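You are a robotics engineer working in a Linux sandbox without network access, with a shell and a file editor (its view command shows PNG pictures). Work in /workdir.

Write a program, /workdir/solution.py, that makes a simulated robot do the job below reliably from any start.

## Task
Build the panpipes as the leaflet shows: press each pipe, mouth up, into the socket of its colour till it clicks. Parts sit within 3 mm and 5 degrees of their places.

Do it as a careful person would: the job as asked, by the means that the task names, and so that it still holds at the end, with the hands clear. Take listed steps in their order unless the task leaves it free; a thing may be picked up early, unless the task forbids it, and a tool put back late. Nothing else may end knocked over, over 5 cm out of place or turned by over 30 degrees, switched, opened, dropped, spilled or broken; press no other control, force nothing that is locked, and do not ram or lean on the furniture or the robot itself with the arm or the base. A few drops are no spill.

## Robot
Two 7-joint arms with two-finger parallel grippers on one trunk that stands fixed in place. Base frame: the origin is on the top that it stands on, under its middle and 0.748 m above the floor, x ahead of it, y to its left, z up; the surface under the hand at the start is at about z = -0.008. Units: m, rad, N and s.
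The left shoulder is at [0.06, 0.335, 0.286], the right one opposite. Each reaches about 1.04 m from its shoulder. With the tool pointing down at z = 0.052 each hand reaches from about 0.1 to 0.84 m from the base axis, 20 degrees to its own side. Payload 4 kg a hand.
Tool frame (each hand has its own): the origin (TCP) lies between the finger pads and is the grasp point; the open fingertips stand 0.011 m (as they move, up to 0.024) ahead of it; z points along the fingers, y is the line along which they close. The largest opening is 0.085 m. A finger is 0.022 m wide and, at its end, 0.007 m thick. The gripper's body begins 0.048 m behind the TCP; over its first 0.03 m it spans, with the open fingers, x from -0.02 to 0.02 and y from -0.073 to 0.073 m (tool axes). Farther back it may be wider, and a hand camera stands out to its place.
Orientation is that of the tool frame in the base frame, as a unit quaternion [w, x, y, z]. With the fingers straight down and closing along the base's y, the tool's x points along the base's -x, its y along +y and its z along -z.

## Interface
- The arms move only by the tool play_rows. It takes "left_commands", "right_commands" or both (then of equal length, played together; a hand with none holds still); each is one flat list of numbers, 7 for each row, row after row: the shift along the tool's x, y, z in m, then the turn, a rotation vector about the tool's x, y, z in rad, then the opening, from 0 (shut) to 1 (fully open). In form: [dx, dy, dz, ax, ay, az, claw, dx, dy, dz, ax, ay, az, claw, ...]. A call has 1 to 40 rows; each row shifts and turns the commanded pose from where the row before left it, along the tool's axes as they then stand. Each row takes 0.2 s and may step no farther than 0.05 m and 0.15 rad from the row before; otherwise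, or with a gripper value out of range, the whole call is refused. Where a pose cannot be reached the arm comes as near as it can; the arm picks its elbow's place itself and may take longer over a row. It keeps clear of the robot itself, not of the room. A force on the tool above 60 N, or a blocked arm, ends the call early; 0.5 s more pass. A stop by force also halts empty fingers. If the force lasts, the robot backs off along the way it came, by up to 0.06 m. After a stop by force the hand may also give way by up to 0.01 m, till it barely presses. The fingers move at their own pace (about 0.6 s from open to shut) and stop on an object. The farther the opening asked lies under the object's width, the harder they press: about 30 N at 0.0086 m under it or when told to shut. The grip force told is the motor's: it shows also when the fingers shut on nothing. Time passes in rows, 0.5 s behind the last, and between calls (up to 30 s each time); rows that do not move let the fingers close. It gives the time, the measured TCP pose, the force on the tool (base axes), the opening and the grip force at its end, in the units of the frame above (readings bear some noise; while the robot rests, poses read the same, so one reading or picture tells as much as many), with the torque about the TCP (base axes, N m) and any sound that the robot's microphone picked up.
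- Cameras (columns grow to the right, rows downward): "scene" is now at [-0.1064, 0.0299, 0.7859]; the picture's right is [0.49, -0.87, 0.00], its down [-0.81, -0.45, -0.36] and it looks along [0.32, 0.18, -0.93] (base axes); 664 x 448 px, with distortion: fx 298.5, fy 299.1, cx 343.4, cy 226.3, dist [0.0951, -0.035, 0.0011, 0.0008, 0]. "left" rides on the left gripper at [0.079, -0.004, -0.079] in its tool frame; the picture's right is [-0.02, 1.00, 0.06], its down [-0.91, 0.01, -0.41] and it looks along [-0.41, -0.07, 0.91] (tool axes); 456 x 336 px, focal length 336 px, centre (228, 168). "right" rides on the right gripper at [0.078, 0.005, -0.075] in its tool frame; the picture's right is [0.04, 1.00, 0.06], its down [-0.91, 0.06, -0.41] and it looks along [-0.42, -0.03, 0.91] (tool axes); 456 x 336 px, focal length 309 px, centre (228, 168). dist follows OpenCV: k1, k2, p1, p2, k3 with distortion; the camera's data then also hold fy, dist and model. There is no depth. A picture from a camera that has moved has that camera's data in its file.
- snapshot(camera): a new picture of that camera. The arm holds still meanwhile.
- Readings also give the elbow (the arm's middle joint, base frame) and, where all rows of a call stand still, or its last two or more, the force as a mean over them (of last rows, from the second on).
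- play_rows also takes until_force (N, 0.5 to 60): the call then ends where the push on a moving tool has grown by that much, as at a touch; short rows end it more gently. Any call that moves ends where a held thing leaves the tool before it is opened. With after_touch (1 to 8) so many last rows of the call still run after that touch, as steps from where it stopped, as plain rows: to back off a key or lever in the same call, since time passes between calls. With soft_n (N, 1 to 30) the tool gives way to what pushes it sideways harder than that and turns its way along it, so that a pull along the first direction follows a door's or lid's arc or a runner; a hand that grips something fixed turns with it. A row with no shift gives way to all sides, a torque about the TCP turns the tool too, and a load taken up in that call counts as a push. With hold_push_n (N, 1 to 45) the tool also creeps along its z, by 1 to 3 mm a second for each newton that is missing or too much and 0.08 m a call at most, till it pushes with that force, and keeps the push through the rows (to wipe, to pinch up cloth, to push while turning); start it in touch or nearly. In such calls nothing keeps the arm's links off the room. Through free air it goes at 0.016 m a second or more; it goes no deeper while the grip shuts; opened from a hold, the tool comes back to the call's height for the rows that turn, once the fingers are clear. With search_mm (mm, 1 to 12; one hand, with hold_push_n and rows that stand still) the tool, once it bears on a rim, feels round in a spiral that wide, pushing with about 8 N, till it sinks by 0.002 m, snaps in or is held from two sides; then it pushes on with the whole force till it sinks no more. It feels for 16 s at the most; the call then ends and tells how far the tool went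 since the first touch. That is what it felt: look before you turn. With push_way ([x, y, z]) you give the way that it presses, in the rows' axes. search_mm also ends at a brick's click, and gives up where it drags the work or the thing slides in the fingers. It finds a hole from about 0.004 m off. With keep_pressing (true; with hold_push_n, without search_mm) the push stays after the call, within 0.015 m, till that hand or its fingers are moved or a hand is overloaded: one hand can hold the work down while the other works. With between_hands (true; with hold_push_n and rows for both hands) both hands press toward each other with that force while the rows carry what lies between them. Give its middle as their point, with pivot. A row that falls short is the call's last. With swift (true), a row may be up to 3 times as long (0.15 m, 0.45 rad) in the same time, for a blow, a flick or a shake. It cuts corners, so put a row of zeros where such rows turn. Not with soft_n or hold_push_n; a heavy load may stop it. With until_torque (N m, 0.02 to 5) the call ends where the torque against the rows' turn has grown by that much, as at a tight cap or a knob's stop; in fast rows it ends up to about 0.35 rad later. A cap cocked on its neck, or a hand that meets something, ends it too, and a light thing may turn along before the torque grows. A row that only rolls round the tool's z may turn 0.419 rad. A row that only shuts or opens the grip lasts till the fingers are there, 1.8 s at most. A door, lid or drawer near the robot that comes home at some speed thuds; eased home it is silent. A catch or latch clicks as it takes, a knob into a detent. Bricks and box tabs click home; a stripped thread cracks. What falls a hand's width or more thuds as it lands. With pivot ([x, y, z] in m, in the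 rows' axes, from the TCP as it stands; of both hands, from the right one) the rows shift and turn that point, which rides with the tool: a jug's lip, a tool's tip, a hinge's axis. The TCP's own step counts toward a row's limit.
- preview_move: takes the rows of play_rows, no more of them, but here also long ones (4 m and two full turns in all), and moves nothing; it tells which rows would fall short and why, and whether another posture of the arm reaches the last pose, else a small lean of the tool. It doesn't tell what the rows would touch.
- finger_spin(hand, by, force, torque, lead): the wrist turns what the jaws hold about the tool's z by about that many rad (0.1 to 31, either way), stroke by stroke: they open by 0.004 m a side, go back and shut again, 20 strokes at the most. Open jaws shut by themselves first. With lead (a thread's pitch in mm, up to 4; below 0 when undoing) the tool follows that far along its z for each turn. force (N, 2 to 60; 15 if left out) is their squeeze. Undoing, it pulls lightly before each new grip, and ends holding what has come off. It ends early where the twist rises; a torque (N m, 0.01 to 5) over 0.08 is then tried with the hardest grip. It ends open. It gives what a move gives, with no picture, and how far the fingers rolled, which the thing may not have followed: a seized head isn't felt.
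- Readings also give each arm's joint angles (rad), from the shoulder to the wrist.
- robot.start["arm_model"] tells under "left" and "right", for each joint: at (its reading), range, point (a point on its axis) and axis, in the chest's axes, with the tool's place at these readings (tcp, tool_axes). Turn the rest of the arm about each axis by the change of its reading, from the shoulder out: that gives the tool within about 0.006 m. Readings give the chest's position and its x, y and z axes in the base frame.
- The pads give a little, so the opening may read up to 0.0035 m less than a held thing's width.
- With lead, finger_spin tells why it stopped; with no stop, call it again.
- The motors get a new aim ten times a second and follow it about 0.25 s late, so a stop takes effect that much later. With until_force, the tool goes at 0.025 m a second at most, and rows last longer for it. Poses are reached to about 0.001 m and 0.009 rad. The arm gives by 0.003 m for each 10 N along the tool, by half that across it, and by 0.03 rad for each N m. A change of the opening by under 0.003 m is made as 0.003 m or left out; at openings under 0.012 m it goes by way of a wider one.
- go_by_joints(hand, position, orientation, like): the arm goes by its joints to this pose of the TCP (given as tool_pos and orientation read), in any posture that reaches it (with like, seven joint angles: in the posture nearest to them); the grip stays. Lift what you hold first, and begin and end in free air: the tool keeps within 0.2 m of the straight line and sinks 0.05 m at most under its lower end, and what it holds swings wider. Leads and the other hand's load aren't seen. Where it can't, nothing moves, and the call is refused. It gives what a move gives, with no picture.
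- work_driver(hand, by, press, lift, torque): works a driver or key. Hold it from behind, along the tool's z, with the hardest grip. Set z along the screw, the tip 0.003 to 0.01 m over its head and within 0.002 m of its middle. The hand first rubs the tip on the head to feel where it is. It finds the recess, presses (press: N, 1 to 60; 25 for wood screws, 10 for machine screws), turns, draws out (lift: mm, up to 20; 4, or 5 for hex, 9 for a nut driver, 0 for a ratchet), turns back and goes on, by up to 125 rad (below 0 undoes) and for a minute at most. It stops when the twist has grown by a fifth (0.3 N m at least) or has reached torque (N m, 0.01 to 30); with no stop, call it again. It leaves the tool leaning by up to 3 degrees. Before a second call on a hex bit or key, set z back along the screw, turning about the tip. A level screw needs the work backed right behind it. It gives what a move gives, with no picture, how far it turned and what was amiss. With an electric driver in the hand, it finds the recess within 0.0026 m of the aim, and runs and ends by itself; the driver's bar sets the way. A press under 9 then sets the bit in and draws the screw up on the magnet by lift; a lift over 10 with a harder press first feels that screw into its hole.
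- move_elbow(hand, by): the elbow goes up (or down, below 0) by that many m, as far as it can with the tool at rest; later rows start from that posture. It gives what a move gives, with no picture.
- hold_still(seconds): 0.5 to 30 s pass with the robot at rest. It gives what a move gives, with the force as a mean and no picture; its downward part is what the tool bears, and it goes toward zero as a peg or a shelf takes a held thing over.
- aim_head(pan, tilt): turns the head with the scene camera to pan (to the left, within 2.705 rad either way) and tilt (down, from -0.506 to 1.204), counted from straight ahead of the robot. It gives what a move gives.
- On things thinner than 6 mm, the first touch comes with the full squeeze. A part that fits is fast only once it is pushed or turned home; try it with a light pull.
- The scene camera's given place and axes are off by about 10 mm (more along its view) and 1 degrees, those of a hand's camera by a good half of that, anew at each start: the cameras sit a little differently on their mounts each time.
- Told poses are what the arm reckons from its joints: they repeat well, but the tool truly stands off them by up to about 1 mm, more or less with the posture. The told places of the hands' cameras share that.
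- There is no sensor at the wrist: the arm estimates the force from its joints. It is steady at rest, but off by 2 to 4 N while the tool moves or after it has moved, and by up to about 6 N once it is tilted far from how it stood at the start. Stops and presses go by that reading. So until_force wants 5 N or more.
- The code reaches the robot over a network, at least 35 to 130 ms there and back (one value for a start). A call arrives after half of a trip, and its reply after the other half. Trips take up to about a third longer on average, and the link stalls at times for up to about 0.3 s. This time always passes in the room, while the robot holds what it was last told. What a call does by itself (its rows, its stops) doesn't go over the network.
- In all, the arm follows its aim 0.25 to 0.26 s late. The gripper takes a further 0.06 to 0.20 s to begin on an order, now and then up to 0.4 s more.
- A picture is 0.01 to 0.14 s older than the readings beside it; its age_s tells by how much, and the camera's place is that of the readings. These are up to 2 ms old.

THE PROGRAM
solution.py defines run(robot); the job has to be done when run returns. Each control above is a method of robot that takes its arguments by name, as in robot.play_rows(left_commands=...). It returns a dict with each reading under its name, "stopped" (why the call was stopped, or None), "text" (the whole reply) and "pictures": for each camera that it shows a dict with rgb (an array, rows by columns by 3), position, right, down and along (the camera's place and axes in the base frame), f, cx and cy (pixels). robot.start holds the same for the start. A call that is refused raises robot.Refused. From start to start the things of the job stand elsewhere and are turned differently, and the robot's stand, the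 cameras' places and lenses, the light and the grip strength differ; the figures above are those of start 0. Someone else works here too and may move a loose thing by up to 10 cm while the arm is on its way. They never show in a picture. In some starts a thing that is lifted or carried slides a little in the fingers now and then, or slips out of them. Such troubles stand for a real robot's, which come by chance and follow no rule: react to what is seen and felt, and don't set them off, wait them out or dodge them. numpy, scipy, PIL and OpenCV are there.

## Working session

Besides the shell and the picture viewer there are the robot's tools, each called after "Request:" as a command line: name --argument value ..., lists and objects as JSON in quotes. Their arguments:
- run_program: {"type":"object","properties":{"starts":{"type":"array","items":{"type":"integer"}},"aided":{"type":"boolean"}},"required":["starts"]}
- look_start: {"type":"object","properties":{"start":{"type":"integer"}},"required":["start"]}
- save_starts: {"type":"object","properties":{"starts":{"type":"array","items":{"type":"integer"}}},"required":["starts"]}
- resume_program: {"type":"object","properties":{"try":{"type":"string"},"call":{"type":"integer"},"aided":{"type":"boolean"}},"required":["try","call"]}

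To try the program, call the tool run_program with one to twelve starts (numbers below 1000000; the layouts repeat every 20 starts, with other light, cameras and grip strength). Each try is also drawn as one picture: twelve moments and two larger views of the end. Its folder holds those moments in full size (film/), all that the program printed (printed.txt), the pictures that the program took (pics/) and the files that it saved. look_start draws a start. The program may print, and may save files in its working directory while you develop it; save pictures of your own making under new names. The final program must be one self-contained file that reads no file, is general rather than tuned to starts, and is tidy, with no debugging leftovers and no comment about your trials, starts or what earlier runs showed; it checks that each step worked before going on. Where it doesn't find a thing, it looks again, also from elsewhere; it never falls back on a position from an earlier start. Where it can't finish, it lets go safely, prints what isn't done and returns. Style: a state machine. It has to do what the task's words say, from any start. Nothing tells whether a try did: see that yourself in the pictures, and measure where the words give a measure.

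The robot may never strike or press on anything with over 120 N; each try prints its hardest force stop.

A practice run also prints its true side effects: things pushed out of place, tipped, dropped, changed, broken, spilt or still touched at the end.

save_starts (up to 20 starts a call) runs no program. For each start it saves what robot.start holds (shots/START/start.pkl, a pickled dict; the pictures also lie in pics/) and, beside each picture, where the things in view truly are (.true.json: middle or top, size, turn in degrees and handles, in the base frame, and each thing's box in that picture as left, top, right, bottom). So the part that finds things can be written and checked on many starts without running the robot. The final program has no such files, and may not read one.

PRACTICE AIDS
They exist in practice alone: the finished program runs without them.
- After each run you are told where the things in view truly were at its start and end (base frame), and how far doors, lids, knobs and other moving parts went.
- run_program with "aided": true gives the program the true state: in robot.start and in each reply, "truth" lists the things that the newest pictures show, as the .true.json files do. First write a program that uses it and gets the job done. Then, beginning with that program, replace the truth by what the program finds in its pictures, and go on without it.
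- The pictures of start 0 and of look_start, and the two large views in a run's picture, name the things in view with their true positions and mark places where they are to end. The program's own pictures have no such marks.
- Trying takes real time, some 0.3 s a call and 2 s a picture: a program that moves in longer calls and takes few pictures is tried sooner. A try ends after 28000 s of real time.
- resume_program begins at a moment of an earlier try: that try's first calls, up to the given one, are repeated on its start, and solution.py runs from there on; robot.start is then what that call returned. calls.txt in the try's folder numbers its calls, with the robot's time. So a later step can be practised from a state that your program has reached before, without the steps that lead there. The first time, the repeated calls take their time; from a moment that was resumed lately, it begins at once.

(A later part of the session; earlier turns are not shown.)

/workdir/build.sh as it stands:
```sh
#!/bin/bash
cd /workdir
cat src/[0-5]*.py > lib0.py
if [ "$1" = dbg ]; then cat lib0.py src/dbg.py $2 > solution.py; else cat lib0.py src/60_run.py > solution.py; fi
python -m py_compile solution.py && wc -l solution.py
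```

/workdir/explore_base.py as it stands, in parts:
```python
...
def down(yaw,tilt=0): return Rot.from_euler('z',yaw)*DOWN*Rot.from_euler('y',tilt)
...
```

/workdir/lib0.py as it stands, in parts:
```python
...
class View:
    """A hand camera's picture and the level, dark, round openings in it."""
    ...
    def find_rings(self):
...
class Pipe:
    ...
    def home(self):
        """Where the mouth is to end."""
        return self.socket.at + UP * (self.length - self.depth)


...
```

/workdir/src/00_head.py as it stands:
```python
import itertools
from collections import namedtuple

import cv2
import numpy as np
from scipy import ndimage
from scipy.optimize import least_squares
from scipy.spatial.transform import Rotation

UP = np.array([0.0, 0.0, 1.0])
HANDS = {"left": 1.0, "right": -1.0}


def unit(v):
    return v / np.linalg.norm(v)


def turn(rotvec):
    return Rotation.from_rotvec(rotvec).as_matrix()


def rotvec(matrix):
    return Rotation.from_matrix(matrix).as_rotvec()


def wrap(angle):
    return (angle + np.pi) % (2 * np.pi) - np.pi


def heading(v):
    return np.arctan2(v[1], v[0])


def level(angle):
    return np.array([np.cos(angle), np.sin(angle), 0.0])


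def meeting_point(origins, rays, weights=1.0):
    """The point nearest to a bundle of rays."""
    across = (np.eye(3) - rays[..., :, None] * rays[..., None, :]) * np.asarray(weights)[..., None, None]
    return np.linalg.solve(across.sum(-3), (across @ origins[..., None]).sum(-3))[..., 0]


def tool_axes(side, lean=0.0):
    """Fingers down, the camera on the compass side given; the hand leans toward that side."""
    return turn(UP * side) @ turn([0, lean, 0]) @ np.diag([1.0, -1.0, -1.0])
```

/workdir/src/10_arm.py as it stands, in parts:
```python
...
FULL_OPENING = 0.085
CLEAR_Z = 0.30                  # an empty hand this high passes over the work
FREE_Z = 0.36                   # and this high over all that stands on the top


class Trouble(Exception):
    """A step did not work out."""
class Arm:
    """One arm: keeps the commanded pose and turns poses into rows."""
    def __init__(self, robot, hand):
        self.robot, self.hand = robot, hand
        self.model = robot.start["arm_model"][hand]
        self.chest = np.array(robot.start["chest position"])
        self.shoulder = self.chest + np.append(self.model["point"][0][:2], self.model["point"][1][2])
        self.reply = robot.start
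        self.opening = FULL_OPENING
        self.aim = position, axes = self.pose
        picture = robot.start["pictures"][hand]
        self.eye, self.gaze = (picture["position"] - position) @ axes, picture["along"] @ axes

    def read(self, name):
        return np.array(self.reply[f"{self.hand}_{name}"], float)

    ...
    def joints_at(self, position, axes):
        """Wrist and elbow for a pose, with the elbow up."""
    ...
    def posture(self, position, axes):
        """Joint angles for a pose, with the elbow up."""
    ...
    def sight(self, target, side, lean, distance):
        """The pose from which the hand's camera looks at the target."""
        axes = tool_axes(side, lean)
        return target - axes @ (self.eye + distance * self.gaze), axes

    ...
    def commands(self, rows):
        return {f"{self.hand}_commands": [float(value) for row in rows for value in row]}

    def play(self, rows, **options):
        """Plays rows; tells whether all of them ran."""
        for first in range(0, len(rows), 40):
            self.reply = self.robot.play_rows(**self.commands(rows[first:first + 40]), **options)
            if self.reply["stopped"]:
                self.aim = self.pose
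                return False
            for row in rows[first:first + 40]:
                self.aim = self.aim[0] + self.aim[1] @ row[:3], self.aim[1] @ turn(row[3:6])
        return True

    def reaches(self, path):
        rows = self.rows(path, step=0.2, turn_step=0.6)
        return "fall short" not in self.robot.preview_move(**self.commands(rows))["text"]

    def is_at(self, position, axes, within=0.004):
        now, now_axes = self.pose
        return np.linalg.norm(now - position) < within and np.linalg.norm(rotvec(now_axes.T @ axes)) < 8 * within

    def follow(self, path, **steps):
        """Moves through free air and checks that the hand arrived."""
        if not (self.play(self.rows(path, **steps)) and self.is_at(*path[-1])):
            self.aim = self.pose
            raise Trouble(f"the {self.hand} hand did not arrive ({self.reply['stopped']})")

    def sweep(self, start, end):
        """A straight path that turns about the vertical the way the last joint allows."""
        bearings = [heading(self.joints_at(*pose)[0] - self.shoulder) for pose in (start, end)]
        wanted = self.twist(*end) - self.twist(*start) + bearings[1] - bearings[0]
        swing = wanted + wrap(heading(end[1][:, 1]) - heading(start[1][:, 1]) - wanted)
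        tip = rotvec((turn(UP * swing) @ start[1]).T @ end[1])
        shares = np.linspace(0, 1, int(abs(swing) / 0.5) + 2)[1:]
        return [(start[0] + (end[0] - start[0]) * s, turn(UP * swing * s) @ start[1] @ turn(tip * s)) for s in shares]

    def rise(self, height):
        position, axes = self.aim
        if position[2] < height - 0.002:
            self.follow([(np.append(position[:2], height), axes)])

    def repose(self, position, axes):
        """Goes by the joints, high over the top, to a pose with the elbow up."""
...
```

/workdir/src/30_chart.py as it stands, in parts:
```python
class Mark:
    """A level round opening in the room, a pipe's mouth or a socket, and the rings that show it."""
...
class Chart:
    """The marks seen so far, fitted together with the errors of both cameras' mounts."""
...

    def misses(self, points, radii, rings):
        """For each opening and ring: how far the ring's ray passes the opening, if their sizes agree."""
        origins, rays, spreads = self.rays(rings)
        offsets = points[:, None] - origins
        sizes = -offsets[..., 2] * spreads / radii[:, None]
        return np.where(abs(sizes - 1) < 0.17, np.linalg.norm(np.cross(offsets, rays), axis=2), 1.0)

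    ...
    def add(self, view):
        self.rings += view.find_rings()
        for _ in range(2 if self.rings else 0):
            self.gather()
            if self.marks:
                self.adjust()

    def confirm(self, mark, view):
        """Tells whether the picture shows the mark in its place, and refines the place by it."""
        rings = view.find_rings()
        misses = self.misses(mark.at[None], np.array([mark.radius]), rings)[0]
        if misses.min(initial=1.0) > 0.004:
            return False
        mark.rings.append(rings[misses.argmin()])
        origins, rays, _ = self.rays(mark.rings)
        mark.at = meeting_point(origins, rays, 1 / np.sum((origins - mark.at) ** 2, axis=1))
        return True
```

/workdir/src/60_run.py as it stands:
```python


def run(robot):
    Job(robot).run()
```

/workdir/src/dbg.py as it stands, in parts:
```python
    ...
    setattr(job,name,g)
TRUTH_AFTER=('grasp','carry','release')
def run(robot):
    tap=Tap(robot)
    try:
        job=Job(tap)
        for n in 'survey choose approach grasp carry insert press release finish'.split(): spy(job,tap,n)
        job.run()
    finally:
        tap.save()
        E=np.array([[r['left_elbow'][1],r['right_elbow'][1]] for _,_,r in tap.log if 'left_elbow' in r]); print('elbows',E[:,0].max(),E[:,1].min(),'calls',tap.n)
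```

```bash
cd /workdir && python - <<'E'
p='src/10_arm.py'; s=open(p).read()
a=s.index('    def play(self')
s=s[:a]+'''    def play(self, rows, **options):
        """Plays rows; tells whether all of them ran."""
        for first in range(0, len(rows), 40):
            self.reply = self.robot.play_rows(**self.commands(rows[first:first + 40]), **options)
            self.clicked |= "snap" in self.reply["text"]
            if self.reply["stopped"]:
                self.aim = self.pose
                if "left the tool" in self.reply["text"]:
                    raise Trouble("the pipe slipped out of the fingers")
                return False
            for row in rows[first:first + 40]:
                self.aim = self.aim[0] + self.aim[1] @ row[:3], self.aim[1] @ turn(row[3:6])
        return True

    def preview(self, path):
        return self.robot.preview_move(**self.commands(self.rows(path, step=0.2, turn_step=0.6)))["text"]

    def reaches(self, path):
        return "fall short" not in self.preview(path)

    def check_arrival(self, position, axes):
        now, now_axes = self.pose
        if self.reply["stopped"] or np.linalg.norm(now - position) > 0.005 or angle_between(now_axes, axes) > 0.04:
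            self.aim = self.pose
            raise Trouble(f"the {self.hand} hand did not arrive ({self.reply['stopped'] or 'it fell short'})")
        self.aim = now, axes

    def follow(self, path, **steps):
        """Moves through free air."""
        self.play(self.rows(path, **steps))
        self.check_arrival(*path[-1])

    def shift(self, by, step=0.012):
        self.follow([moved(self.aim, by)], step=step)

    def rise(self, height):
        if self.aim[0][2] < height - 0.003:
            self.shift(UP * (height - self.aim[0][2]), step=0.03)

    def feel(self, by, force=6.0):
        """Moves slowly till the hand meets something; tells whether it did."""
        start, before = self.aim, self.pose[0]
        if self.play(self.rows([moved(start, by)], step=0.002), until_force=force):
            return False
        self.aim = moved(start, unit(by) * ((self.pose[0] - before) @ unit(by)))
        return True

    def sweep(self, start, end, count=1):
        """A straight path that turns about the vertical the way the last joint allows."""
        bearings = [heading(self.joints_at(*pose)[0] - self.shoulder) for pose in (start, end)]
        wanted = self.twist(*end) - self.twist(*start) + bearings[1] - bearings[0]
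        swing = wanted + wrap(heading(end[1][:, 1]) - heading(start[1][:, 1]) - wanted)
        tip = rotvec((turn(UP * swing) @ start[1]).T @ end[1])
        shares = np.linspace(0, 1, max(count, int(abs(swing) / 0.5) + 1) + 1)[1:]
        return [(start[0] + (end[0] - start[0]) * s, turn(UP * swing * s) @ start[1] @ turn(tip * s)) for s in shares]

    def arch(self, start, end, over=CLEAR_Z):
        """A path up to the height `over`, across, and down."""
        raised = [moved(pose, UP * max(0.0, over - pose[0][2])) for pose in (start, end)]
        return [raised[0]] + self.sweep(*raised) + [end]

    def repose(self, position, axes):
        """Goes by the joints, high over the top, to a pose with the elbow up."""
        self.rise(FREE_Z)
        position = np.append(position[:2], max(position[2], FREE_Z))
        quaternion = np.roll(Rotation.from_matrix(axes).as_quat(), 1)
        try:
            self.reply = self.robot.go_by_joints(hand=self.hand, position=position.tolist(),
                                                 orientation=quaternion.tolist(),
                                                 like=self.posture(position, axes).tolist())
        except self.robot.Refused as refusal:
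            raise Trouble(f"the {self.hand} arm finds no way: {refusal}") from refusal
        self.check_arrival(position, axes)

    def travel(self, pose, over=CLEAR_Z):
        """Takes the empty hand to a pose; tells whether the arm reaches it."""
        if HANDS[self.hand] * (self.read("elbow")[1] - self.shoulder[1]) > 0.045:
            self.reply = self.robot.move_elbow(hand=self.hand, by=0.1)
        path = self.arch(self.aim, pose, over)
        verdict = self.preview(path)
        if "another posture" in verdict:
            try:
                self.repose(*pose)
            except Trouble:
                return False
            path = [pose]
            verdict = self.preview(path)
        if "fall short" in verdict:
            return False
        self.follow(path)
        return True

    def grip(self, opening):
        self.opening = opening
        self.play(self.rows([self.aim]))

    def park(self):
        position = np.array(PARKING[self.hand])
        if np.linalg.norm(self.aim[0] - position) > 0.01:
            self.repose(position, tool_axes(-0.8 * HANDS[self.hand]))
'''
s=s.replace('''        self.opening = FULL_OPENING
''','''        self.opening = FULL_OPENING
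        self.clicked = False
''')
s=s.replace('''that stands on the top
''','''that stands on the top
PARKING = {"left": (0.36, 0.45, 0.45), "right": (0.38, -0.32, 0.45)}     # clear of the work and of the walls
''',1)
s=s.replace("CLEAR_Z = 0.30 ","CLEAR_Z = 0.28 ")
open(p,'w').write(s)

p='src/00_head.py'; s=open(p).read()
s=s.replace('''def wrap(''','''def angle_between(axes, other):
    return np.linalg.norm(rotvec(axes.T @ other))


def moved(pose, by):
    return pose[0] + by, pose[1]


def wrap(''')
open(p,'w').write(s)

p='src/30_chart.py'; s=open(p).read()
a=s.index('    def confirm(')
s=s[:a]+'''    def locate(self, mark, rings):
        """The mark as it stands with these new rings added, or None if they do not show it near its place."""
        misses = self.misses(mark.at[None], np.array([mark.radius]), rings, 0.35)[0]
        new = list(itertools.compress(rings, misses < 0.005))
        origins, rays, _ = self.rays(mark.rings + new)
        if not new or (rays @ rays.T).min() > 0.985:
            return None
        at = meeting_point(origins, rays, 1 / np.sum((origins - mark.at) ** 2, axis=1))
        return Mark(at, mark.radius, mark.rings + new) if np.linalg.norm(at - mark.at) < 0.008 else None
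'''
s=s.replace("def misses(self, points, radii, rings):","def misses(self, points, radii, rings, size_play=0.17):").replace("abs(sizes - 1) < 0.17","abs(sizes - 1) < size_play")
open(p,'w').write(s)
E
cat > src/40_plan.py <<'E'


# ---------------------------------------------------------------- room for the hand

FINGERTIP = 0.023               # from the TCP to the tips of nearly shut fingers
SPARE_OPENING = 0.014           # the fingers' play around an upright pipe
WIDE_OPENING = 0.022            # and around a fallen one


def hand_boxes(opening):
    """The hand as boxes in tool axes (low corner, high corner), mirrored in y."""
    gap = opening * 500
    return 0.001 * np.array([
        [[-11, gap, -14], [11, gap + 9, 23]],           # pad
        [[-19, gap, -48], [19, gap + 20, -14]],         # knuckle
        [[-9, gap, -40], [9, gap + 36, -16]],           # links
        [[-9, 30, -84], [9, 70, -40]],
        [[-22, 0, -70], [22, 36, -48]],                 # body
        [[-30, 0, -100], [30, 26, -70]],
        [[-20, 0, -100], [20, 42, -70]],
        [[-37, 0, -360], [37, 19, -100]],               # wrist
        [[-30, 0, -360], [30, 30, -100]],
        [[-19, 0, -360], [19, 37, -100]],
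        [[-57, 0, -122], [-28, 16, -80]],               # plug
        [[30, 0, -128], [100, 20, -92]],                # camera and its bracket
        [[60, 0, -115], [108, 22, -66]],
        [[30, 0, -166], [80, 48, -138]]])


def hand_corners(pose, opening):
    boxes = hand_boxes(opening)
    local = np.concatenate([np.column_stack([boxes[:, i, 0], sign * boxes[:, 1, 1], boxes[:, k, 2]])
                            for i, sign, k in itertools.product((0, 1), (-1, 1), (0, 1))])
    return pose[0] + local @ pose[1].T


def column(foot, top, radius):
    """A rod as a chain of balls (x, y, z, radius)."""
    inset = radius * 0.5 * unit(top - foot)
    centres = np.linspace(foot + inset, top - inset, int(1.3 * np.linalg.norm(top - foot) / radius) + 2)
    return np.column_stack([centres, np.full(len(centres), radius)])


def post(top, radius):
    return column(top * [1, 1, 0], top, radius)


def block(top, along, half_length, half_width):
    """An upright block as a bundle of posts."""
    across = np.cross(UP, along)
    steps = [np.linspace(0.006 - half, half - 0.006, int(half / 0.006) + 1) for half in (half_length, half_width)]
    return np.vstack([post(top + a * along + b * across - UP * 0.003, 0.007) for a, b in itertools.product(*steps)])


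def clearance(pose, opening, balls):
    """The gap between the hand and the balls, counted up to 0.03 m."""
    boxes = hand_boxes(opening)
    local = (balls[:, :3] - pose[0]) @ pose[1]
    local[:, 1] = abs(local[:, 1])
    near = np.all(local < boxes[:, 1].max(0) + 0.03 + balls[:, 3:], axis=1) & (local[:, 0] > -0.15)
    gaps = np.maximum(0, np.maximum(boxes[:, 0] - local[near, None], local[near, None] - boxes[:, 1]))
    return (np.linalg.norm(gaps, axis=2).min(1) - balls[near, 3]).min(initial=0.03)


def pinch(point, side, lean, reach):
    """The pose in which the fingertips reach this far past the point."""
    axes = tool_axes(side, lean)
    return point - axes[:, 2] * (FINGERTIP - reach), axes


def grasp_pose(mouth, side, lean):
    """The pads take an upright pipe's upper end; leaning, they reach less far, to spare its neighbour."""
    return pinch(mouth - UP * 0.018, side, lean, np.interp(abs(lean), [0, 0.3], [0.012, 0.007]))


def shortfall(value, wanted):
    return max(0.0, 1 - value / wanted) ** 2


def cheapest(offers, count):
    return sorted((offer for offer in offers if offer[0] < np.inf), key=lambda offer: offer[0])[:count]


# ---------------------------------------------------------------- the work

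COLOURS = ("purple", "blue", "teal", "green", "yellow", "orange", "red")    # the leaflet's order
LONG_TO_SHORT = 1.8             # the longest pipe against the shortest
SOCKET_DEPTH = 0.122            # against the longest pipe
SOCKET_PLAY = 0.0009

Way = namedtuple("Way", "cost arm take put ends")      # ends: where the mouth and the tip will be


class Pipe:
    def __init__(self, colour, mouth, socket, length, depth):
        self.colour, self.mouth, self.socket = colour, mouth, socket
        self.length, self.depth, self.radius = length, depth, socket.radius - SOCKET_PLAY
        self.slot = mouth.at                                    # the mouth's place in the rack
        self.home = socket.at + UP * (length - depth)           # and in the shoe
        self.axis = UP
        self.seated = False
        self.setbacks = 0

    @property
    def ends(self):
        return np.array([self.mouth.at, self.mouth.at - self.axis * self.length])

    def place(self, ends):
        self.mouth, self.axis = Mark(ends[0], self.mouth.radius, []), unit(ends[0] - ends[1])


def find_sockets(marks):
    """The most marks that nearly touch each other in a straight, falling row; the highest first."""
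    marks = sorted(marks, key=lambda mark: -mark.at[2])
    rows = []
    for high, low in itertools.combinations(marks, 2):
        span = low.at - high.at
        offsets = np.array([mark.at for mark in marks]) - high.at
        shares = offsets[:, :2] @ span[:2] / (span[:2] @ span[:2])
        on_line = np.all(abs(offsets - np.outer(np.clip(shares, 0, 1), span)) < [0.003, 0.003, 0.012], axis=1)
        steps = np.diff(shares[on_line]) * np.linalg.norm(span[:2])
        if np.all((steps > 0) & (steps < 0.03)):
            rows.append(list(itertools.compress(marks, on_line)))
    return max(rows, key=len, default=[])


def pair_up(marks):
    """The pipes with their sockets: the longer a pipe, the lower its socket, so that the mouths end level."""
    sockets = find_sockets(marks)
    mouths = [mark for mark in marks if mark not in sockets]
    if len(sockets) != len(COLOURS) or len(mouths) < len(COLOURS):
        return []
    sums = np.add.outer([socket.at[2] for socket in sockets], [mouth.at[2] for mouth in mouths])
    misses = min((abs(sums - total) for total in sums.ravel()), key=lambda miss: miss.min(1).max())
    if misses.min(1).max() > 0.003:
        return []
    drops = np.array([sockets[0].at[2] - socket.at[2] for socket in sockets])
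    lengths = drops + drops[-1] / (LONG_TO_SHORT - 1)
    return [Pipe(colour, mouths[which], socket, length, SOCKET_DEPTH * lengths[-1])
            for colour, which, socket, length in zip(COLOURS, misses.argmin(1), sockets, lengths)]


class Bench:
    """The racks, the shoe and the pipes as they stand, and the ways for a hand among them."""

    def __init__(self, pipes, arms):
        self.pipes, self.arms = pipes, arms
        high, low = pipes[0].socket.at, pipes[-1].socket.at
        self.row = level(heading(high - low))
        self.front = np.cross(UP, self.row) * np.sign(-self.row[1])
        foot = np.mean([pipe.slot[2] - pipe.length for pipe in pipes])
        self.top, self.rack_top = foot - 0.012, foot + 0.036
        self.clearing = np.append((high + low)[:2] / 2, self.top) + 0.09 * self.front
        self.fixtures = np.vstack(
            [block(np.append(pipe.slot[:2], self.rack_top), self.front, 0.026, 0.018) for pipe in pipes]
            + [block(pipe.socket.at, self.row, 0.013, 0.014) for pipe in pipes]
            + [block(pipe.socket.at - UP * 0.016, self.row, 0.020, 0.022) for pipe in pipes]
            + [post(np.array([-0.01, 0, 0.2]), 0.055), post(np.array([-0.03, 0, 0.8]), 0.04)]      # the trunk
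            + [post(arm.shoulder + UP * 0.03, 0.055) for arm in arms])
        self.compass = np.array([level(angle) for angle in np.arange(0, 2 * np.pi, 0.26)]).T
        self.extent = (np.array([np.zeros(3), self.clearing] + [pipe.slot for pipe in pipes]) @ self.compass).max(0)

    def obstacles(self, pipe):
        return np.vstack([self.fixtures] + [post(other.mouth.at, other.radius)
                                            for other in self.pipes if other is not pipe])

    def cost(self, arm, pose, opening, balls, room):
        """How awkward a pose is: near a joint's end, near things, or out where unknown things may stand."""
        slack = arm.slack(*pose)
        if slack < 0.06:
            return np.inf
        corners, gap = hand_corners(pose, opening), clearance(pose, opening, balls)
        if gap < 0.25 * room or corners[:, 2].min() < self.top:
            return np.inf
        overhang = np.max(corners[corners[:, 2] < 0.3] @ self.compass - self.extent, initial=0.0)
        return (3 * shortfall(gap, room) + 2 * shortfall(slack, 0.2) + 0.1 * arm.twist(*pose) ** 2
                + 40 * max(0.0, overhang - 0.06) + 3 * max(0.0, -HANDS[arm.hand] * pose[0][1] - 0.12))

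    def ways_home(self, pipe):
        """Ways to take an upright pipe and to press it home with the same hold."""
        balls, width, ways = self.obstacles(pipe), 2 * pipe.radius, []
        ends = np.array([pipe.home, pipe.home - UP * pipe.length])
        for arm, lean in itertools.product(self.arms, np.radians(np.arange(-37.5, 38, 7.5))):
            takes = [grasp_pose(pipe.mouth.at, side, lean) for side in np.radians(np.arange(0, 360, 10))]
            puts = [grasp_pose(pipe.home, heading(self.row) + side, lean) for side in (0, np.pi)]
            takes = cheapest([(self.cost(arm, pose, width + SPARE_OPENING, balls, 0.015), pose) for pose in takes], 1)
            puts = cheapest([(self.cost(arm, pose, width, balls, 0.004), pose) for pose in puts], 2)
            ways += [Way(cost + more + 2 * abs(lean), arm, take, put, ends)
                     for (cost, take), (more, put) in itertools.product(takes, puts)]
        return cheapest(ways, 12)

    def ways_to_push(self, pipe):
        """Poses with the shut fingers' tips on the mouth of a pipe that stands in its socket."""
        balls = self.obstacles(pipe)
        poses = [pinch(pipe.home + UP * 0.008 - self.row * 0.001, heading(self.row) + side, 0.0, 0.0)
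                 for side in np.arange(4) * np.pi / 2]
        return cheapest([(self.cost(arm, pose, 0.0, balls, 0.004) + 0.2 * (i % 2 == 0), arm, pose)
                         for arm in self.arms for i, pose in enumerate(poses)], 4)

    def routes(self, arm, pipe, hold, start, end):
        """Clear paths for a held pipe, the lowest first. They come up to the shoe from its front."""
        balls = self.obstacles(pipe)
        lane = moved(end, self.front * max(0.0, (self.clearing - end[0]) @ self.front - 0.025))

        def raised(pose, floor):
            return moved(pose, UP * max(0.0, floor - (pose[0] + hold @ pose[1].T)[:, 2].min()))

        def is_clear(pose):
            rod = column(*(pose[0] + hold @ pose[1].T), pipe.radius)[:, :3]
            return (min((cdist(rod, balls[:, :3]) - balls[:, 3]).min(), rod[:, 2].min() - self.top) > pipe.radius + 0.004
                    and clearance(pose, 2 * pipe.radius, balls) > 0.008)

        for floor in np.arange(self.rack_top + 0.018, 0.26, 0.03):
            first, last = raised(start, floor), raised(lane, floor)
            if all(map(is_clear, arm.sweep(first, last, 30) + arm.sweep(last, raised(end, floor), 3)[:-1])):
                yield [first] + arm.sweep(first, last) + [raised(end, floor), end]
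E
sed -i 's/^from scipy.spatial.transform/from scipy.spatial.distance import cdist\nfrom scipy.spatial.transform/' src/00_head.py
cat > src/50_job.py <<'E'


# ---------------------------------------------------------------- the job

HARDEST_PUSH = 50.0
ARM_GIVE = np.array([0.00015, 0.00015, 0.0004])     # m for each N along the tool's axes
MOST_SETBACKS = 6                                   # for one pipe

# Rounds of looking, mirrored for the right hand: the place looked at (x, y), the camera's side and the lean.
SURVEYS = (((0.35, 0.30, -1.57, 0), (0.21, 0.30, -1.57, 0), (0.17, 0.15, -1.57, 0), (0.33, 0.14, -1.57, 0),
            (0.23, -0.02, -1.57, 0), (0.33, 0.22, -1.57, -0.4), (0.22, 0.20, -1.3, -0.4)),
           ((0.40, 0.33, -1.2, 0), (0.26, 0.33, -1.2, 0), (0.13, 0.19, -1.2, 0), (0.26, 0.19, -1.2, 0),
            (0.40, 0.18, -1.2, 0), (0.28, 0.04, -1.2, 0), (0.15, 0.04, -1.2, 0)),
           ((0.36, 0.30, -0.3, 0), (0.20, 0.28, -0.3, 0.2), (0.10, 0.20, -0.3, 0.2), (0.24, 0.16, -0.3, 0),
            (0.36, 0.14, -0.3, 0), (0.26, 0.0, -0.3, 0), (0.14, 0.0, -0.3, 0)))
# Looks at the shoe from all round, which also tell how the camera sits: the wrist's twist and the lean.
ROUND_THE_SHOE = ((0, -0.2), (-1.1, -0.6), (-2.2, 0), (-1, 0.1), (0.9, 0), (1.3, -0.35), (2.3, -0.1))


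class Job:
    """The state machine: each state does one step, checks it and returns the next state."""

    def __init__(self, robot):
        self.robot = robot
        self.arms = [Arm(robot, hand) for hand in HANDS]
        self.chart = Chart()
        self.stations = []          # the arm, pose and picture of each look at the untouched work
        self.bench = self.arm = self.pipe = self.way = None
        self.hold = None            # the held pipe's mouth and tip in tool axes

    def run(self):
        state = self.survey
        while state:
            try:
                state = state()
            except (Trouble, self.robot.Refused) as trouble:
                print(f"{state.__name__}: {trouble}")
                if state == self.finish:
                    return
                state = self.recover if self.pipe else self.finish

    # ---- helpers

    def use(self, arm):
        """Only one arm is over the work at a time."""
        for other in self.arms:
            if other is not arm:
                other.park()
        self.arm = arm

    def snapshot(self):
        hand = self.arm.hand
        return View(hand, self.robot.snapshot(camera=hand)["pictures"][hand])

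    def look(self, target, side, lean, distance):
        """Adds a picture of the target to the chart, if the arm gets there."""
        position, axes = self.arm.sight(target, side, lean, distance)
        pose = np.append(position[:2], max(position[2], 0.25)), axes
        if self.arm.slack(*pose) > 0.05 and self.arm.travel(pose, 0.25):
            self.stations.append((self.arm, pose, self.snapshot()))
            self.chart.add(self.stations[-1][2])

    def held_ends(self):
        position, axes = self.arm.pose
        return position + self.hold @ axes.T

    def holds_pipe(self):
        return self.arm.opening == 0 and abs(self.arm.read("grip_width") - 2 * self.pipe.radius) < 0.004

    def route(self, hold, start, end, lead=()):
        """The lowest path for the held pipe that the arm can follow, or None."""
        routes = self.bench.routes(self.arm, self.pipe, hold, start, end)
        return next((route for route in routes if self.arm.reaches([*lead, *route])), None)

    def set_tip(self, target):
        """Brings the held pipe's tip to the target, going by the measured pose."""
        for _ in range(3):
            miss = target - self.held_ends()[1]
            if np.linalg.norm(miss[:2]) < 0.0005 and abs(miss[2]) < 0.002:
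                break
            self.arm.shift(miss)

    def push(self, lowest):
        """Pushes straight down, ever harder, till the pipe clicks or the TCP sinks too far; then eases off."""
        arm = self.arm
        start, touch, rest = arm.aim, arm.pose[0], arm.read("force")
        give = start[1] @ (ARM_GIVE * (UP @ start[1]))
        for more in [10.0] + [5.0] * 24:
            if arm.clicked or arm.read("force")[2] > HARDEST_PUSH or arm.pose[0][2] < lowest:
                break
            aside = ((arm.read("force") - rest) * ARM_GIVE[0] + 0.4 * (touch - arm.pose[0])) * [1, 1, 0]
            if not arm.play(arm.rows([moved(arm.aim, aside - give * more)], step=0.003)):
                return
        arm.play(arm.rows([moved(start, arm.pose[0] - touch)], step=0.005))

    def let_go(self, spare=SPARE_OPENING):
        self.arm.grip(2 * self.pipe.radius + spare)
        self.hold = None
        self.arm.shift(UP * 0.05)

    # ---- states

    def survey(self):
        for arm in self.arms:
            arm.park()
        for looks in SURVEYS:
            for arm in self.arms:
                self.use(arm)
                out = HANDS[arm.hand]
                for x, y, side, lean in looks:
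                    self.look(np.array([x, out * y, 0.12]), out * side, lean, 0.33)
                for twist, lean in ROUND_THE_SHOE:
                    sockets = (find_sockets(self.chart.marks)
                               or [mark for mark in self.chart.marks if mark.radius > 0.008 and mark.at[2] < 0.14])
                    if sockets:
                        shoe = np.append(np.median([socket.at[:2] for socket in sockets], axis=0), 0.09)
                        self.look(shoe, heading(shoe - arm.shoulder) + out * twist, lean, 0.25)
            pipes = pair_up(self.chart.marks)
            if pipes and max(self.chart.doubt.values()) < 0.005:
                self.bench = Bench(pipes, self.arms)
                return self.choose
            print("survey: looking again")
        raise Trouble("not all pipes and sockets were found")

    def choose(self):
        self.pipe = next((pipe for pipe in self.bench.pipes if not pipe.seated), None)
        for arm in self.arms:
            arm.clicked = False
        return self.approach if self.pipe else self.finish

    def approach(self):
        pipe = self.pipe
        for way in self.bench.ways_home(pipe):
            self.use(way.arm)
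            self.arm.opening = 2 * pipe.radius + SPARE_OPENING
            hold = (pipe.ends - way.take[0]) @ way.take[1]
            if (self.arm.travel(moved(way.take, UP * 0.05))
                    and self.route(hold, way.take, moved(way.put, UP * (pipe.depth + 0.02)), [way.take])):
                mouth = self.chart.locate(pipe.mouth, self.snapshot().find_rings())
                if not mouth:
                    raise Trouble(f"the {pipe.colour} pipe is not seen in its place")
                self.way = way._replace(take=moved(way.take, mouth.at - pipe.mouth.at))
                pipe.mouth = mouth
                return self.grasp
        raise Trouble(f"no hand gets at the {pipe.colour} pipe")

    def grasp(self):
        arm, pipe = self.arm, self.pipe
        arm.follow([moved(self.way.take, UP * 0.038)], step=0.01)
        if arm.feel(self.way.take[0] - arm.pose[0], 8):
            raise Trouble("the fingers met something on their way down")
        arm.grip(0)
        if not self.holds_pipe():
            raise Trouble(f"the fingers missed the {pipe.colour} pipe")
        position, axes = arm.pose
        self.hold = (pipe.ends - position) @ axes * [1, 0, 1]
        return self.carry

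    def carry(self):
        arm, pipe, axes = self.arm, self.pipe, self.way.put[1]
        route = self.route(self.hold, arm.aim, (pipe.socket.at + UP * 0.02 - axes @ self.hold[1], axes))
        if not route:
            raise Trouble(f"there is no way to carry the {pipe.colour} pipe")
        arm.follow(route, step=0.014, turn_step=0.12)
        if not self.holds_pipe():
            raise Trouble("the pipe slipped out of the fingers")
        return self.insert

    def insert(self):
        arm, pipe = self.arm, self.pipe
        for offset in [np.zeros(3)] + [0.0025 * level(heading(self.bench.row) + i * np.pi / 3) for i in (0, 3, 1, 4, 2, 5)]:
            self.set_tip(pipe.socket.at + offset + UP * 0.008)
            start = arm.aim
            arm.feel(-UP * (pipe.depth + 0.02))
            if self.held_ends()[1, 2] < pipe.socket.at[2] - 0.4 * pipe.depth:
                return self.press
            arm.follow([start], step=0.005)
        raise Trouble(f"the {pipe.colour} pipe does not find its socket")

    def press(self):
        arm, pipe = self.arm, self.pipe
        self.push(arm.pose[0][2] - (self.held_ends()[0, 2] - pipe.home[2]) - 0.003)
        self.let_go()
        pipe.place(self.way.ends)
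        pipe.seated = arm.clicked
        return self.choose if pipe.seated else self.thumb

    def thumb(self):
        """Where the pads slide before the click, the shut fingers push on the mouth."""
        pipe = self.pipe
        for _, arm, pose in self.bench.ways_to_push(pipe):
            self.use(arm)
            if arm.travel(moved(pose, UP * 0.02)):
                arm.grip(0)
                arm.follow([pose], step=0.01)
                if not arm.feel(pose[0] - UP * 0.018 - arm.pose[0]):
                    raise Trouble(f"the {pipe.colour} pipe is not felt in its socket")
                self.push(arm.pose[0][2] - 0.005)
                arm.shift(UP * 0.03)
                pipe.seated = arm.clicked
                if pipe.seated:
                    return self.choose
        raise Trouble(f"the {pipe.colour} pipe does not click")

    def recover(self):
        self.pipe = None
        return self.finish

    def finish(self):
        done = [pipe.colour for pipe in self.bench.pipes if pipe.seated] if self.bench else []
        left = [colour for colour in COLOURS if colour not in done]
        print("Not pressed home: " + ", ".join(left) if left else "All pipes have clicked home.")
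        for arm in sorted(self.arms, key=lambda arm: arm is not self.arm):
            arm.park()
E
python - <<'E'
p='/workdir/src/dbg.py'; s=open(p).read()
s=s.replace("'survey choose approach grasp carry insert press release finish'.split()","[n for n in 'survey choose approach grasp carry insert press thumb recover search pick_up put_down inspect finish'.split() if hasattr(job,n)]")
s=s.replace("TRUTH_AFTER=('grasp','carry','release')","TRUTH_AFTER=('grasp','carry','press','thumb')")
open(p,'w').write(s)
E
./build.sh dbg
```

```text
957 solution.py
```

Request:
run_program --starts '[9,10,13,8,7,5]' --aided true

```text
start 9: the program ran to its end; ended at 149 s after 95 calls; force stops 0; side effects: none; picture: runs/012_start9/film.png
truly, at the start (base frame, m): red banded pipe middle [0.316, 0.265, 0.084], turned -77.0 degrees; orange banded pipe middle [0.31, -0.166, 0.075], turned -77.0 degrees; yellow banded pipe middle [0.268, 0.255, 0.068], turned -77.0 degrees; green banded pipe middle [0.22, 0.244, 0.064], turned -77.0 degrees; teal banded pipe middle [0.173, 0.233, 0.058], turned -77.0 degrees; blue banded pipe middle [0.358, -0.156, 0.052], turned -77.0 degrees; purple banded pipe middle [0.262, -0.177, 0.047], turned -77.0 degrees; leaflet middle [0.514, 0.115, 0.129], turned -77.0 degrees; panpipe shoe middle [0.223, 0.029, 0.058], turned -77.0 degrees; trumpet mute middle [0.329, 0.535, 0.065], turned -38.0 degrees
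truly, at the end (base frame, m): red banded pipe middle [0.316, 0.265, 0.084], turned -77.0 degrees; orange banded pipe middle [0.31, -0.166, 0.075], turned -77.0 degrees; yellow banded pipe middle [0.268, 0.255, 0.068], turned -77.0 degrees; green banded pipe middle [0.22, 0.244, 0.064], turned -77.0 degrees; teal banded pipe middle [0.173, 0.233, 0.058], turned -77.0 degrees; blue banded pipe middle [0.358, -0.156, 0.052], turned -77.0 degrees; purple banded pipe middle [0.262, -0.177, 0.047], turned -77.0 degrees; trumpet mute middle [0.329, 0.535, 0.065], turned -38.0 degrees
approach: the purple pipe is not seen in its place
Not pressed home: purple, blue, teal, green, yellow, orange, red
elbows 0.3739 -0.384 calls 95

start 10: the program ran to its end; ended at 135 s after 95 calls; force stops 0; side effects: none; picture: runs/012_start10/film.png
truly, at the start (base frame, m): red banded pipe middle [0.246, -0.256, 0.093], turned -98.0 degrees; orange banded pipe middle [0.412, 0.144, 0.084], turned -98.0 degrees; yellow banded pipe middle [0.298, -0.264, 0.076], turned -98.0 degrees; green banded pipe middle [0.256, 0.167, 0.072], turned -98.0 degrees; teal banded pipe middle [0.36, 0.151, 0.065], turned -98.0 degrees; blue banded pipe middle [0.308, 0.159, 0.059], turned -98.0 degrees; purple banded pipe middle [0.195, -0.249, 0.054], turned -98.0 degrees; leaflet middle [0.492, -0.18, 0.123], turned -82.0 degrees; panpipe shoe middle [0.235, -0.042, 0.065], turned -98.0 degrees
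truly, at the end (base frame, m): red banded pipe middle [0.246, -0.256, 0.093], turned -98.0 degrees; orange banded pipe middle [0.412, 0.144, 0.084], turned -98.0 degrees; yellow banded pipe middle [0.298, -0.264, 0.076], turned -98.0 degrees; green banded pipe middle [0.256, 0.167, 0.072], turned -98.0 degrees; teal banded pipe middle [0.36, 0.151, 0.065], turned -98.0 degrees; blue banded pipe middle [0.308, 0.159, 0.059], turned -98.0 degrees; purple banded pipe middle [0.195, -0.249, 0.054], turned -98.0 degrees; leaflet middle [0.492, -0.18, 0.123], turned -82.0 degrees
approach: the purple pipe is not seen in its place
Not pressed home: purple, blue, teal, green, yellow, orange, red
elbows 0.3392 -0.3862 calls 95

start 13: the program ran to its end; ended at 211 s after 150 calls; force stops 0; side effects: none; picture: runs/012_start13/film.png
truly, at the start (base frame, m): red banded pipe middle [0.304, -0.071, 0.093], turned -83.0 degrees; orange banded pipe middle [0.254, -0.077, 0.085], turned -83.0 degrees; yellow banded pipe middle [0.304, 0.352, 0.077], turned -83.0 degrees; green banded pipe middle [0.255, 0.346, 0.074], turned -83.0 degrees; teal banded pipe middle [0.156, 0.334, 0.067], turned -83.0 degrees; blue banded pipe middle [0.205, 0.34, 0.062], turned -83.0 degrees; purple banded pipe middle [0.205, -0.083, 0.057], turned -83.0 degrees; leaflet middle [0.502, 0.157, 0.14], turned -86.0 degrees; panpipe shoe middle [0.186, 0.126, 0.067], turned -83.0 degrees
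truly, at the end (base frame, m): red banded pipe middle [0.304, -0.071, 0.093], turned -83.0 degrees; orange banded pipe middle [0.254, -0.077, 0.085], turned -83.0 degrees; yellow banded pipe middle [0.304, 0.352, 0.077], turned -83.0 degrees; green banded pipe middle [0.255, 0.346, 0.074], turned -83.0 degrees; teal banded pipe middle [0.156, 0.334, 0.067], turned -83.0 degrees; blue banded pipe middle [0.192, 0.082, 0.139], turned -17.0 degrees; purple banded pipe middle [0.194, 0.063, 0.144], turned -125.0 degrees; panpipe shoe middle [0.186, 0.127, 0.067], turned -83.0 degrees; leaflet middle [0.502, 0.157, 0.14], turned -86.0 degrees
approach: the teal pipe is not seen in its place
Not pressed home: teal, green, yellow, orange, red
finish: the right hand did not arrive (it fell short)
elbows 0.366 -0.38 calls 150

start 8: the program ran to its end; ended at 139 s after 97 calls; force stops 0; side effects: none; picture: runs/012_start8/film.png
truly, at the start (base frame, m): red banded pipe middle [0.407, 0.263, 0.085], turned -95.0 degrees; orange banded pipe middle [0.27, -0.146, 0.076], turned -95.0 degrees; yellow banded pipe middle [0.319, -0.151, 0.069], turned -95.0 degrees; green banded pipe middle [0.359, 0.267, 0.065], turned -95.0 degrees; teal banded pipe middle [0.261, 0.276, 0.059], turned -95.0 degrees; blue banded pipe middle [0.31, 0.272, 0.054], turned -95.0 degrees; purple banded pipe middle [0.222, -0.142, 0.049], turned -95.0 degrees; panpipe shoe middle [0.247, 0.067, 0.059], turned -95.0 degrees; leaflet middle [0.572, -0.087, 0.122], turned -87.0 degrees
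truly, at the end (base frame, m): red banded pipe middle [0.407, 0.263, 0.085], turned -95.0 degrees; orange banded pipe middle [0.27, -0.146, 0.076], turned -95.0 degrees; yellow banded pipe middle [0.319, -0.151, 0.069], turned -95.0 degrees; green banded pipe middle [0.359, 0.267, 0.065], turned -95.0 degrees; teal banded pipe middle [0.261, 0.276, 0.059], turned -95.0 degrees; blue banded pipe middle [0.31, 0.272, 0.054], turned -95.0 degrees; purple banded pipe middle [0.222, -0.142, 0.049], turned -95.0 degrees; trumpet mute middle [0.472, -0.47, 0.067], turned -118.0 degrees
approach: the purple pipe is not seen in its place
Not pressed home: purple, blue, teal, green, yellow, orange, red
elbows 0.3789 -0.38 calls 97

start 7: the program ran to its end; ended at 345 s after 246 calls; force stops 0; side effects: none; picture: runs/012_start7/film.png
truly, at the start (base frame, m): red banded pipe middle [0.376, 0.279, 0.1], turned -88.0 degrees; orange banded pipe middle [0.288, -0.145, 0.091], turned -88.0 degrees; yellow banded pipe middle [0.341, -0.143, 0.083], turned -88.0 degrees; green banded pipe middle [0.27, 0.275, 0.079], turned -88.0 degrees; teal banded pipe middle [0.216, 0.273, 0.072], turned -88.0 degrees; blue banded pipe middle [0.323, 0.277, 0.066], turned -88.0 degrees; purple banded pipe middle [0.234, -0.147, 0.061], turned -88.0 degrees; leaflet middle [0.536, -0.023, 0.141], turned -72.0 degrees; panpipe shoe middle [0.236, 0.063, 0.072], turned -88.0 degrees; kitchen roll middle [0.495, 0.414, 0.114], turned 152.0 degrees
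truly, at the end (base frame, m): red banded pipe middle [0.376, 0.279, 0.1], turned -88.0 degrees; orange banded pipe middle [0.299, 0.074, 0.079], turned -33.0 degrees; yellow banded pipe middle [0.236, 0.081, 0.132], turned -145.0 degrees; green banded pipe middle [0.237, 0.059, 0.136], turned -145.0 degrees; teal banded pipe middle [0.237, 0.037, 0.143], turned 36.0 degrees; blue banded pipe middle [0.238, 0.015, 0.149], turned -144.0 degrees; purple banded pipe middle [0.239, -0.005, 0.154], turned -125.0 degrees; kitchen roll middle [0.495, 0.414, 0.114], turned 152.0 degrees
carry: the pipe slipped out of the fingers
Not pressed home: orange, red
elbows 0.4521 -0.364 calls 246

start 5: the program ran to its end; ended at 133 s after 96 calls; force stops 0; side effects: none; picture: runs/012_start5/film.png
truly, at the start (base frame, m): red banded pipe middle [0.314, 0.236, 0.1], turned -80.0 degrees; orange banded pipe middle [0.283, -0.196, 0.09], turned -80.0 degrees; yellow banded pipe middle [0.335, -0.187, 0.082], turned -80.0 degrees; green banded pipe middle [0.157, 0.208, 0.079], turned -80.0 degrees; teal banded pipe middle [0.262, 0.227, 0.072], turned -80.0 degrees; blue banded pipe middle [0.209, 0.217, 0.066], turned -80.0 degrees; purple banded pipe middle [0.231, -0.205, 0.06], turned -80.0 degrees; panpipe shoe middle [0.204, 0.003, 0.072], turned -80.0 degrees; leaflet middle [0.529, 0.013, 0.124], turned -86.0 degrees; trumpet mute middle [0.483, 0.41, 0.074], turned -97.0 degrees
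truly, at the end (base frame, m): red banded pipe middle [0.314, 0.236, 0.1], turned -80.0 degrees; orange banded pipe middle [0.283, -0.196, 0.09], turned -80.0 degrees; yellow banded pipe middle [0.335, -0.187, 0.082], turned -80.0 degrees; green banded pipe middle [0.157, 0.208, 0.079], turned -80.0 degrees; teal banded pipe middle [0.262, 0.227, 0.072], turned -80.0 degrees; blue banded pipe middle [0.209, 0.217, 0.066], turned -80.0 degrees; purple banded pipe middle [0.231, -0.205, 0.06], turned -80.0 degrees; trumpet mute middle [0.483, 0.41, 0.074], turned -97.0 degrees
approach: the purple pipe is not seen in its place
Not pressed home: purple, blue, teal, green, yellow, orange, red
elbows 0.3791 -0.3919 calls 96
```

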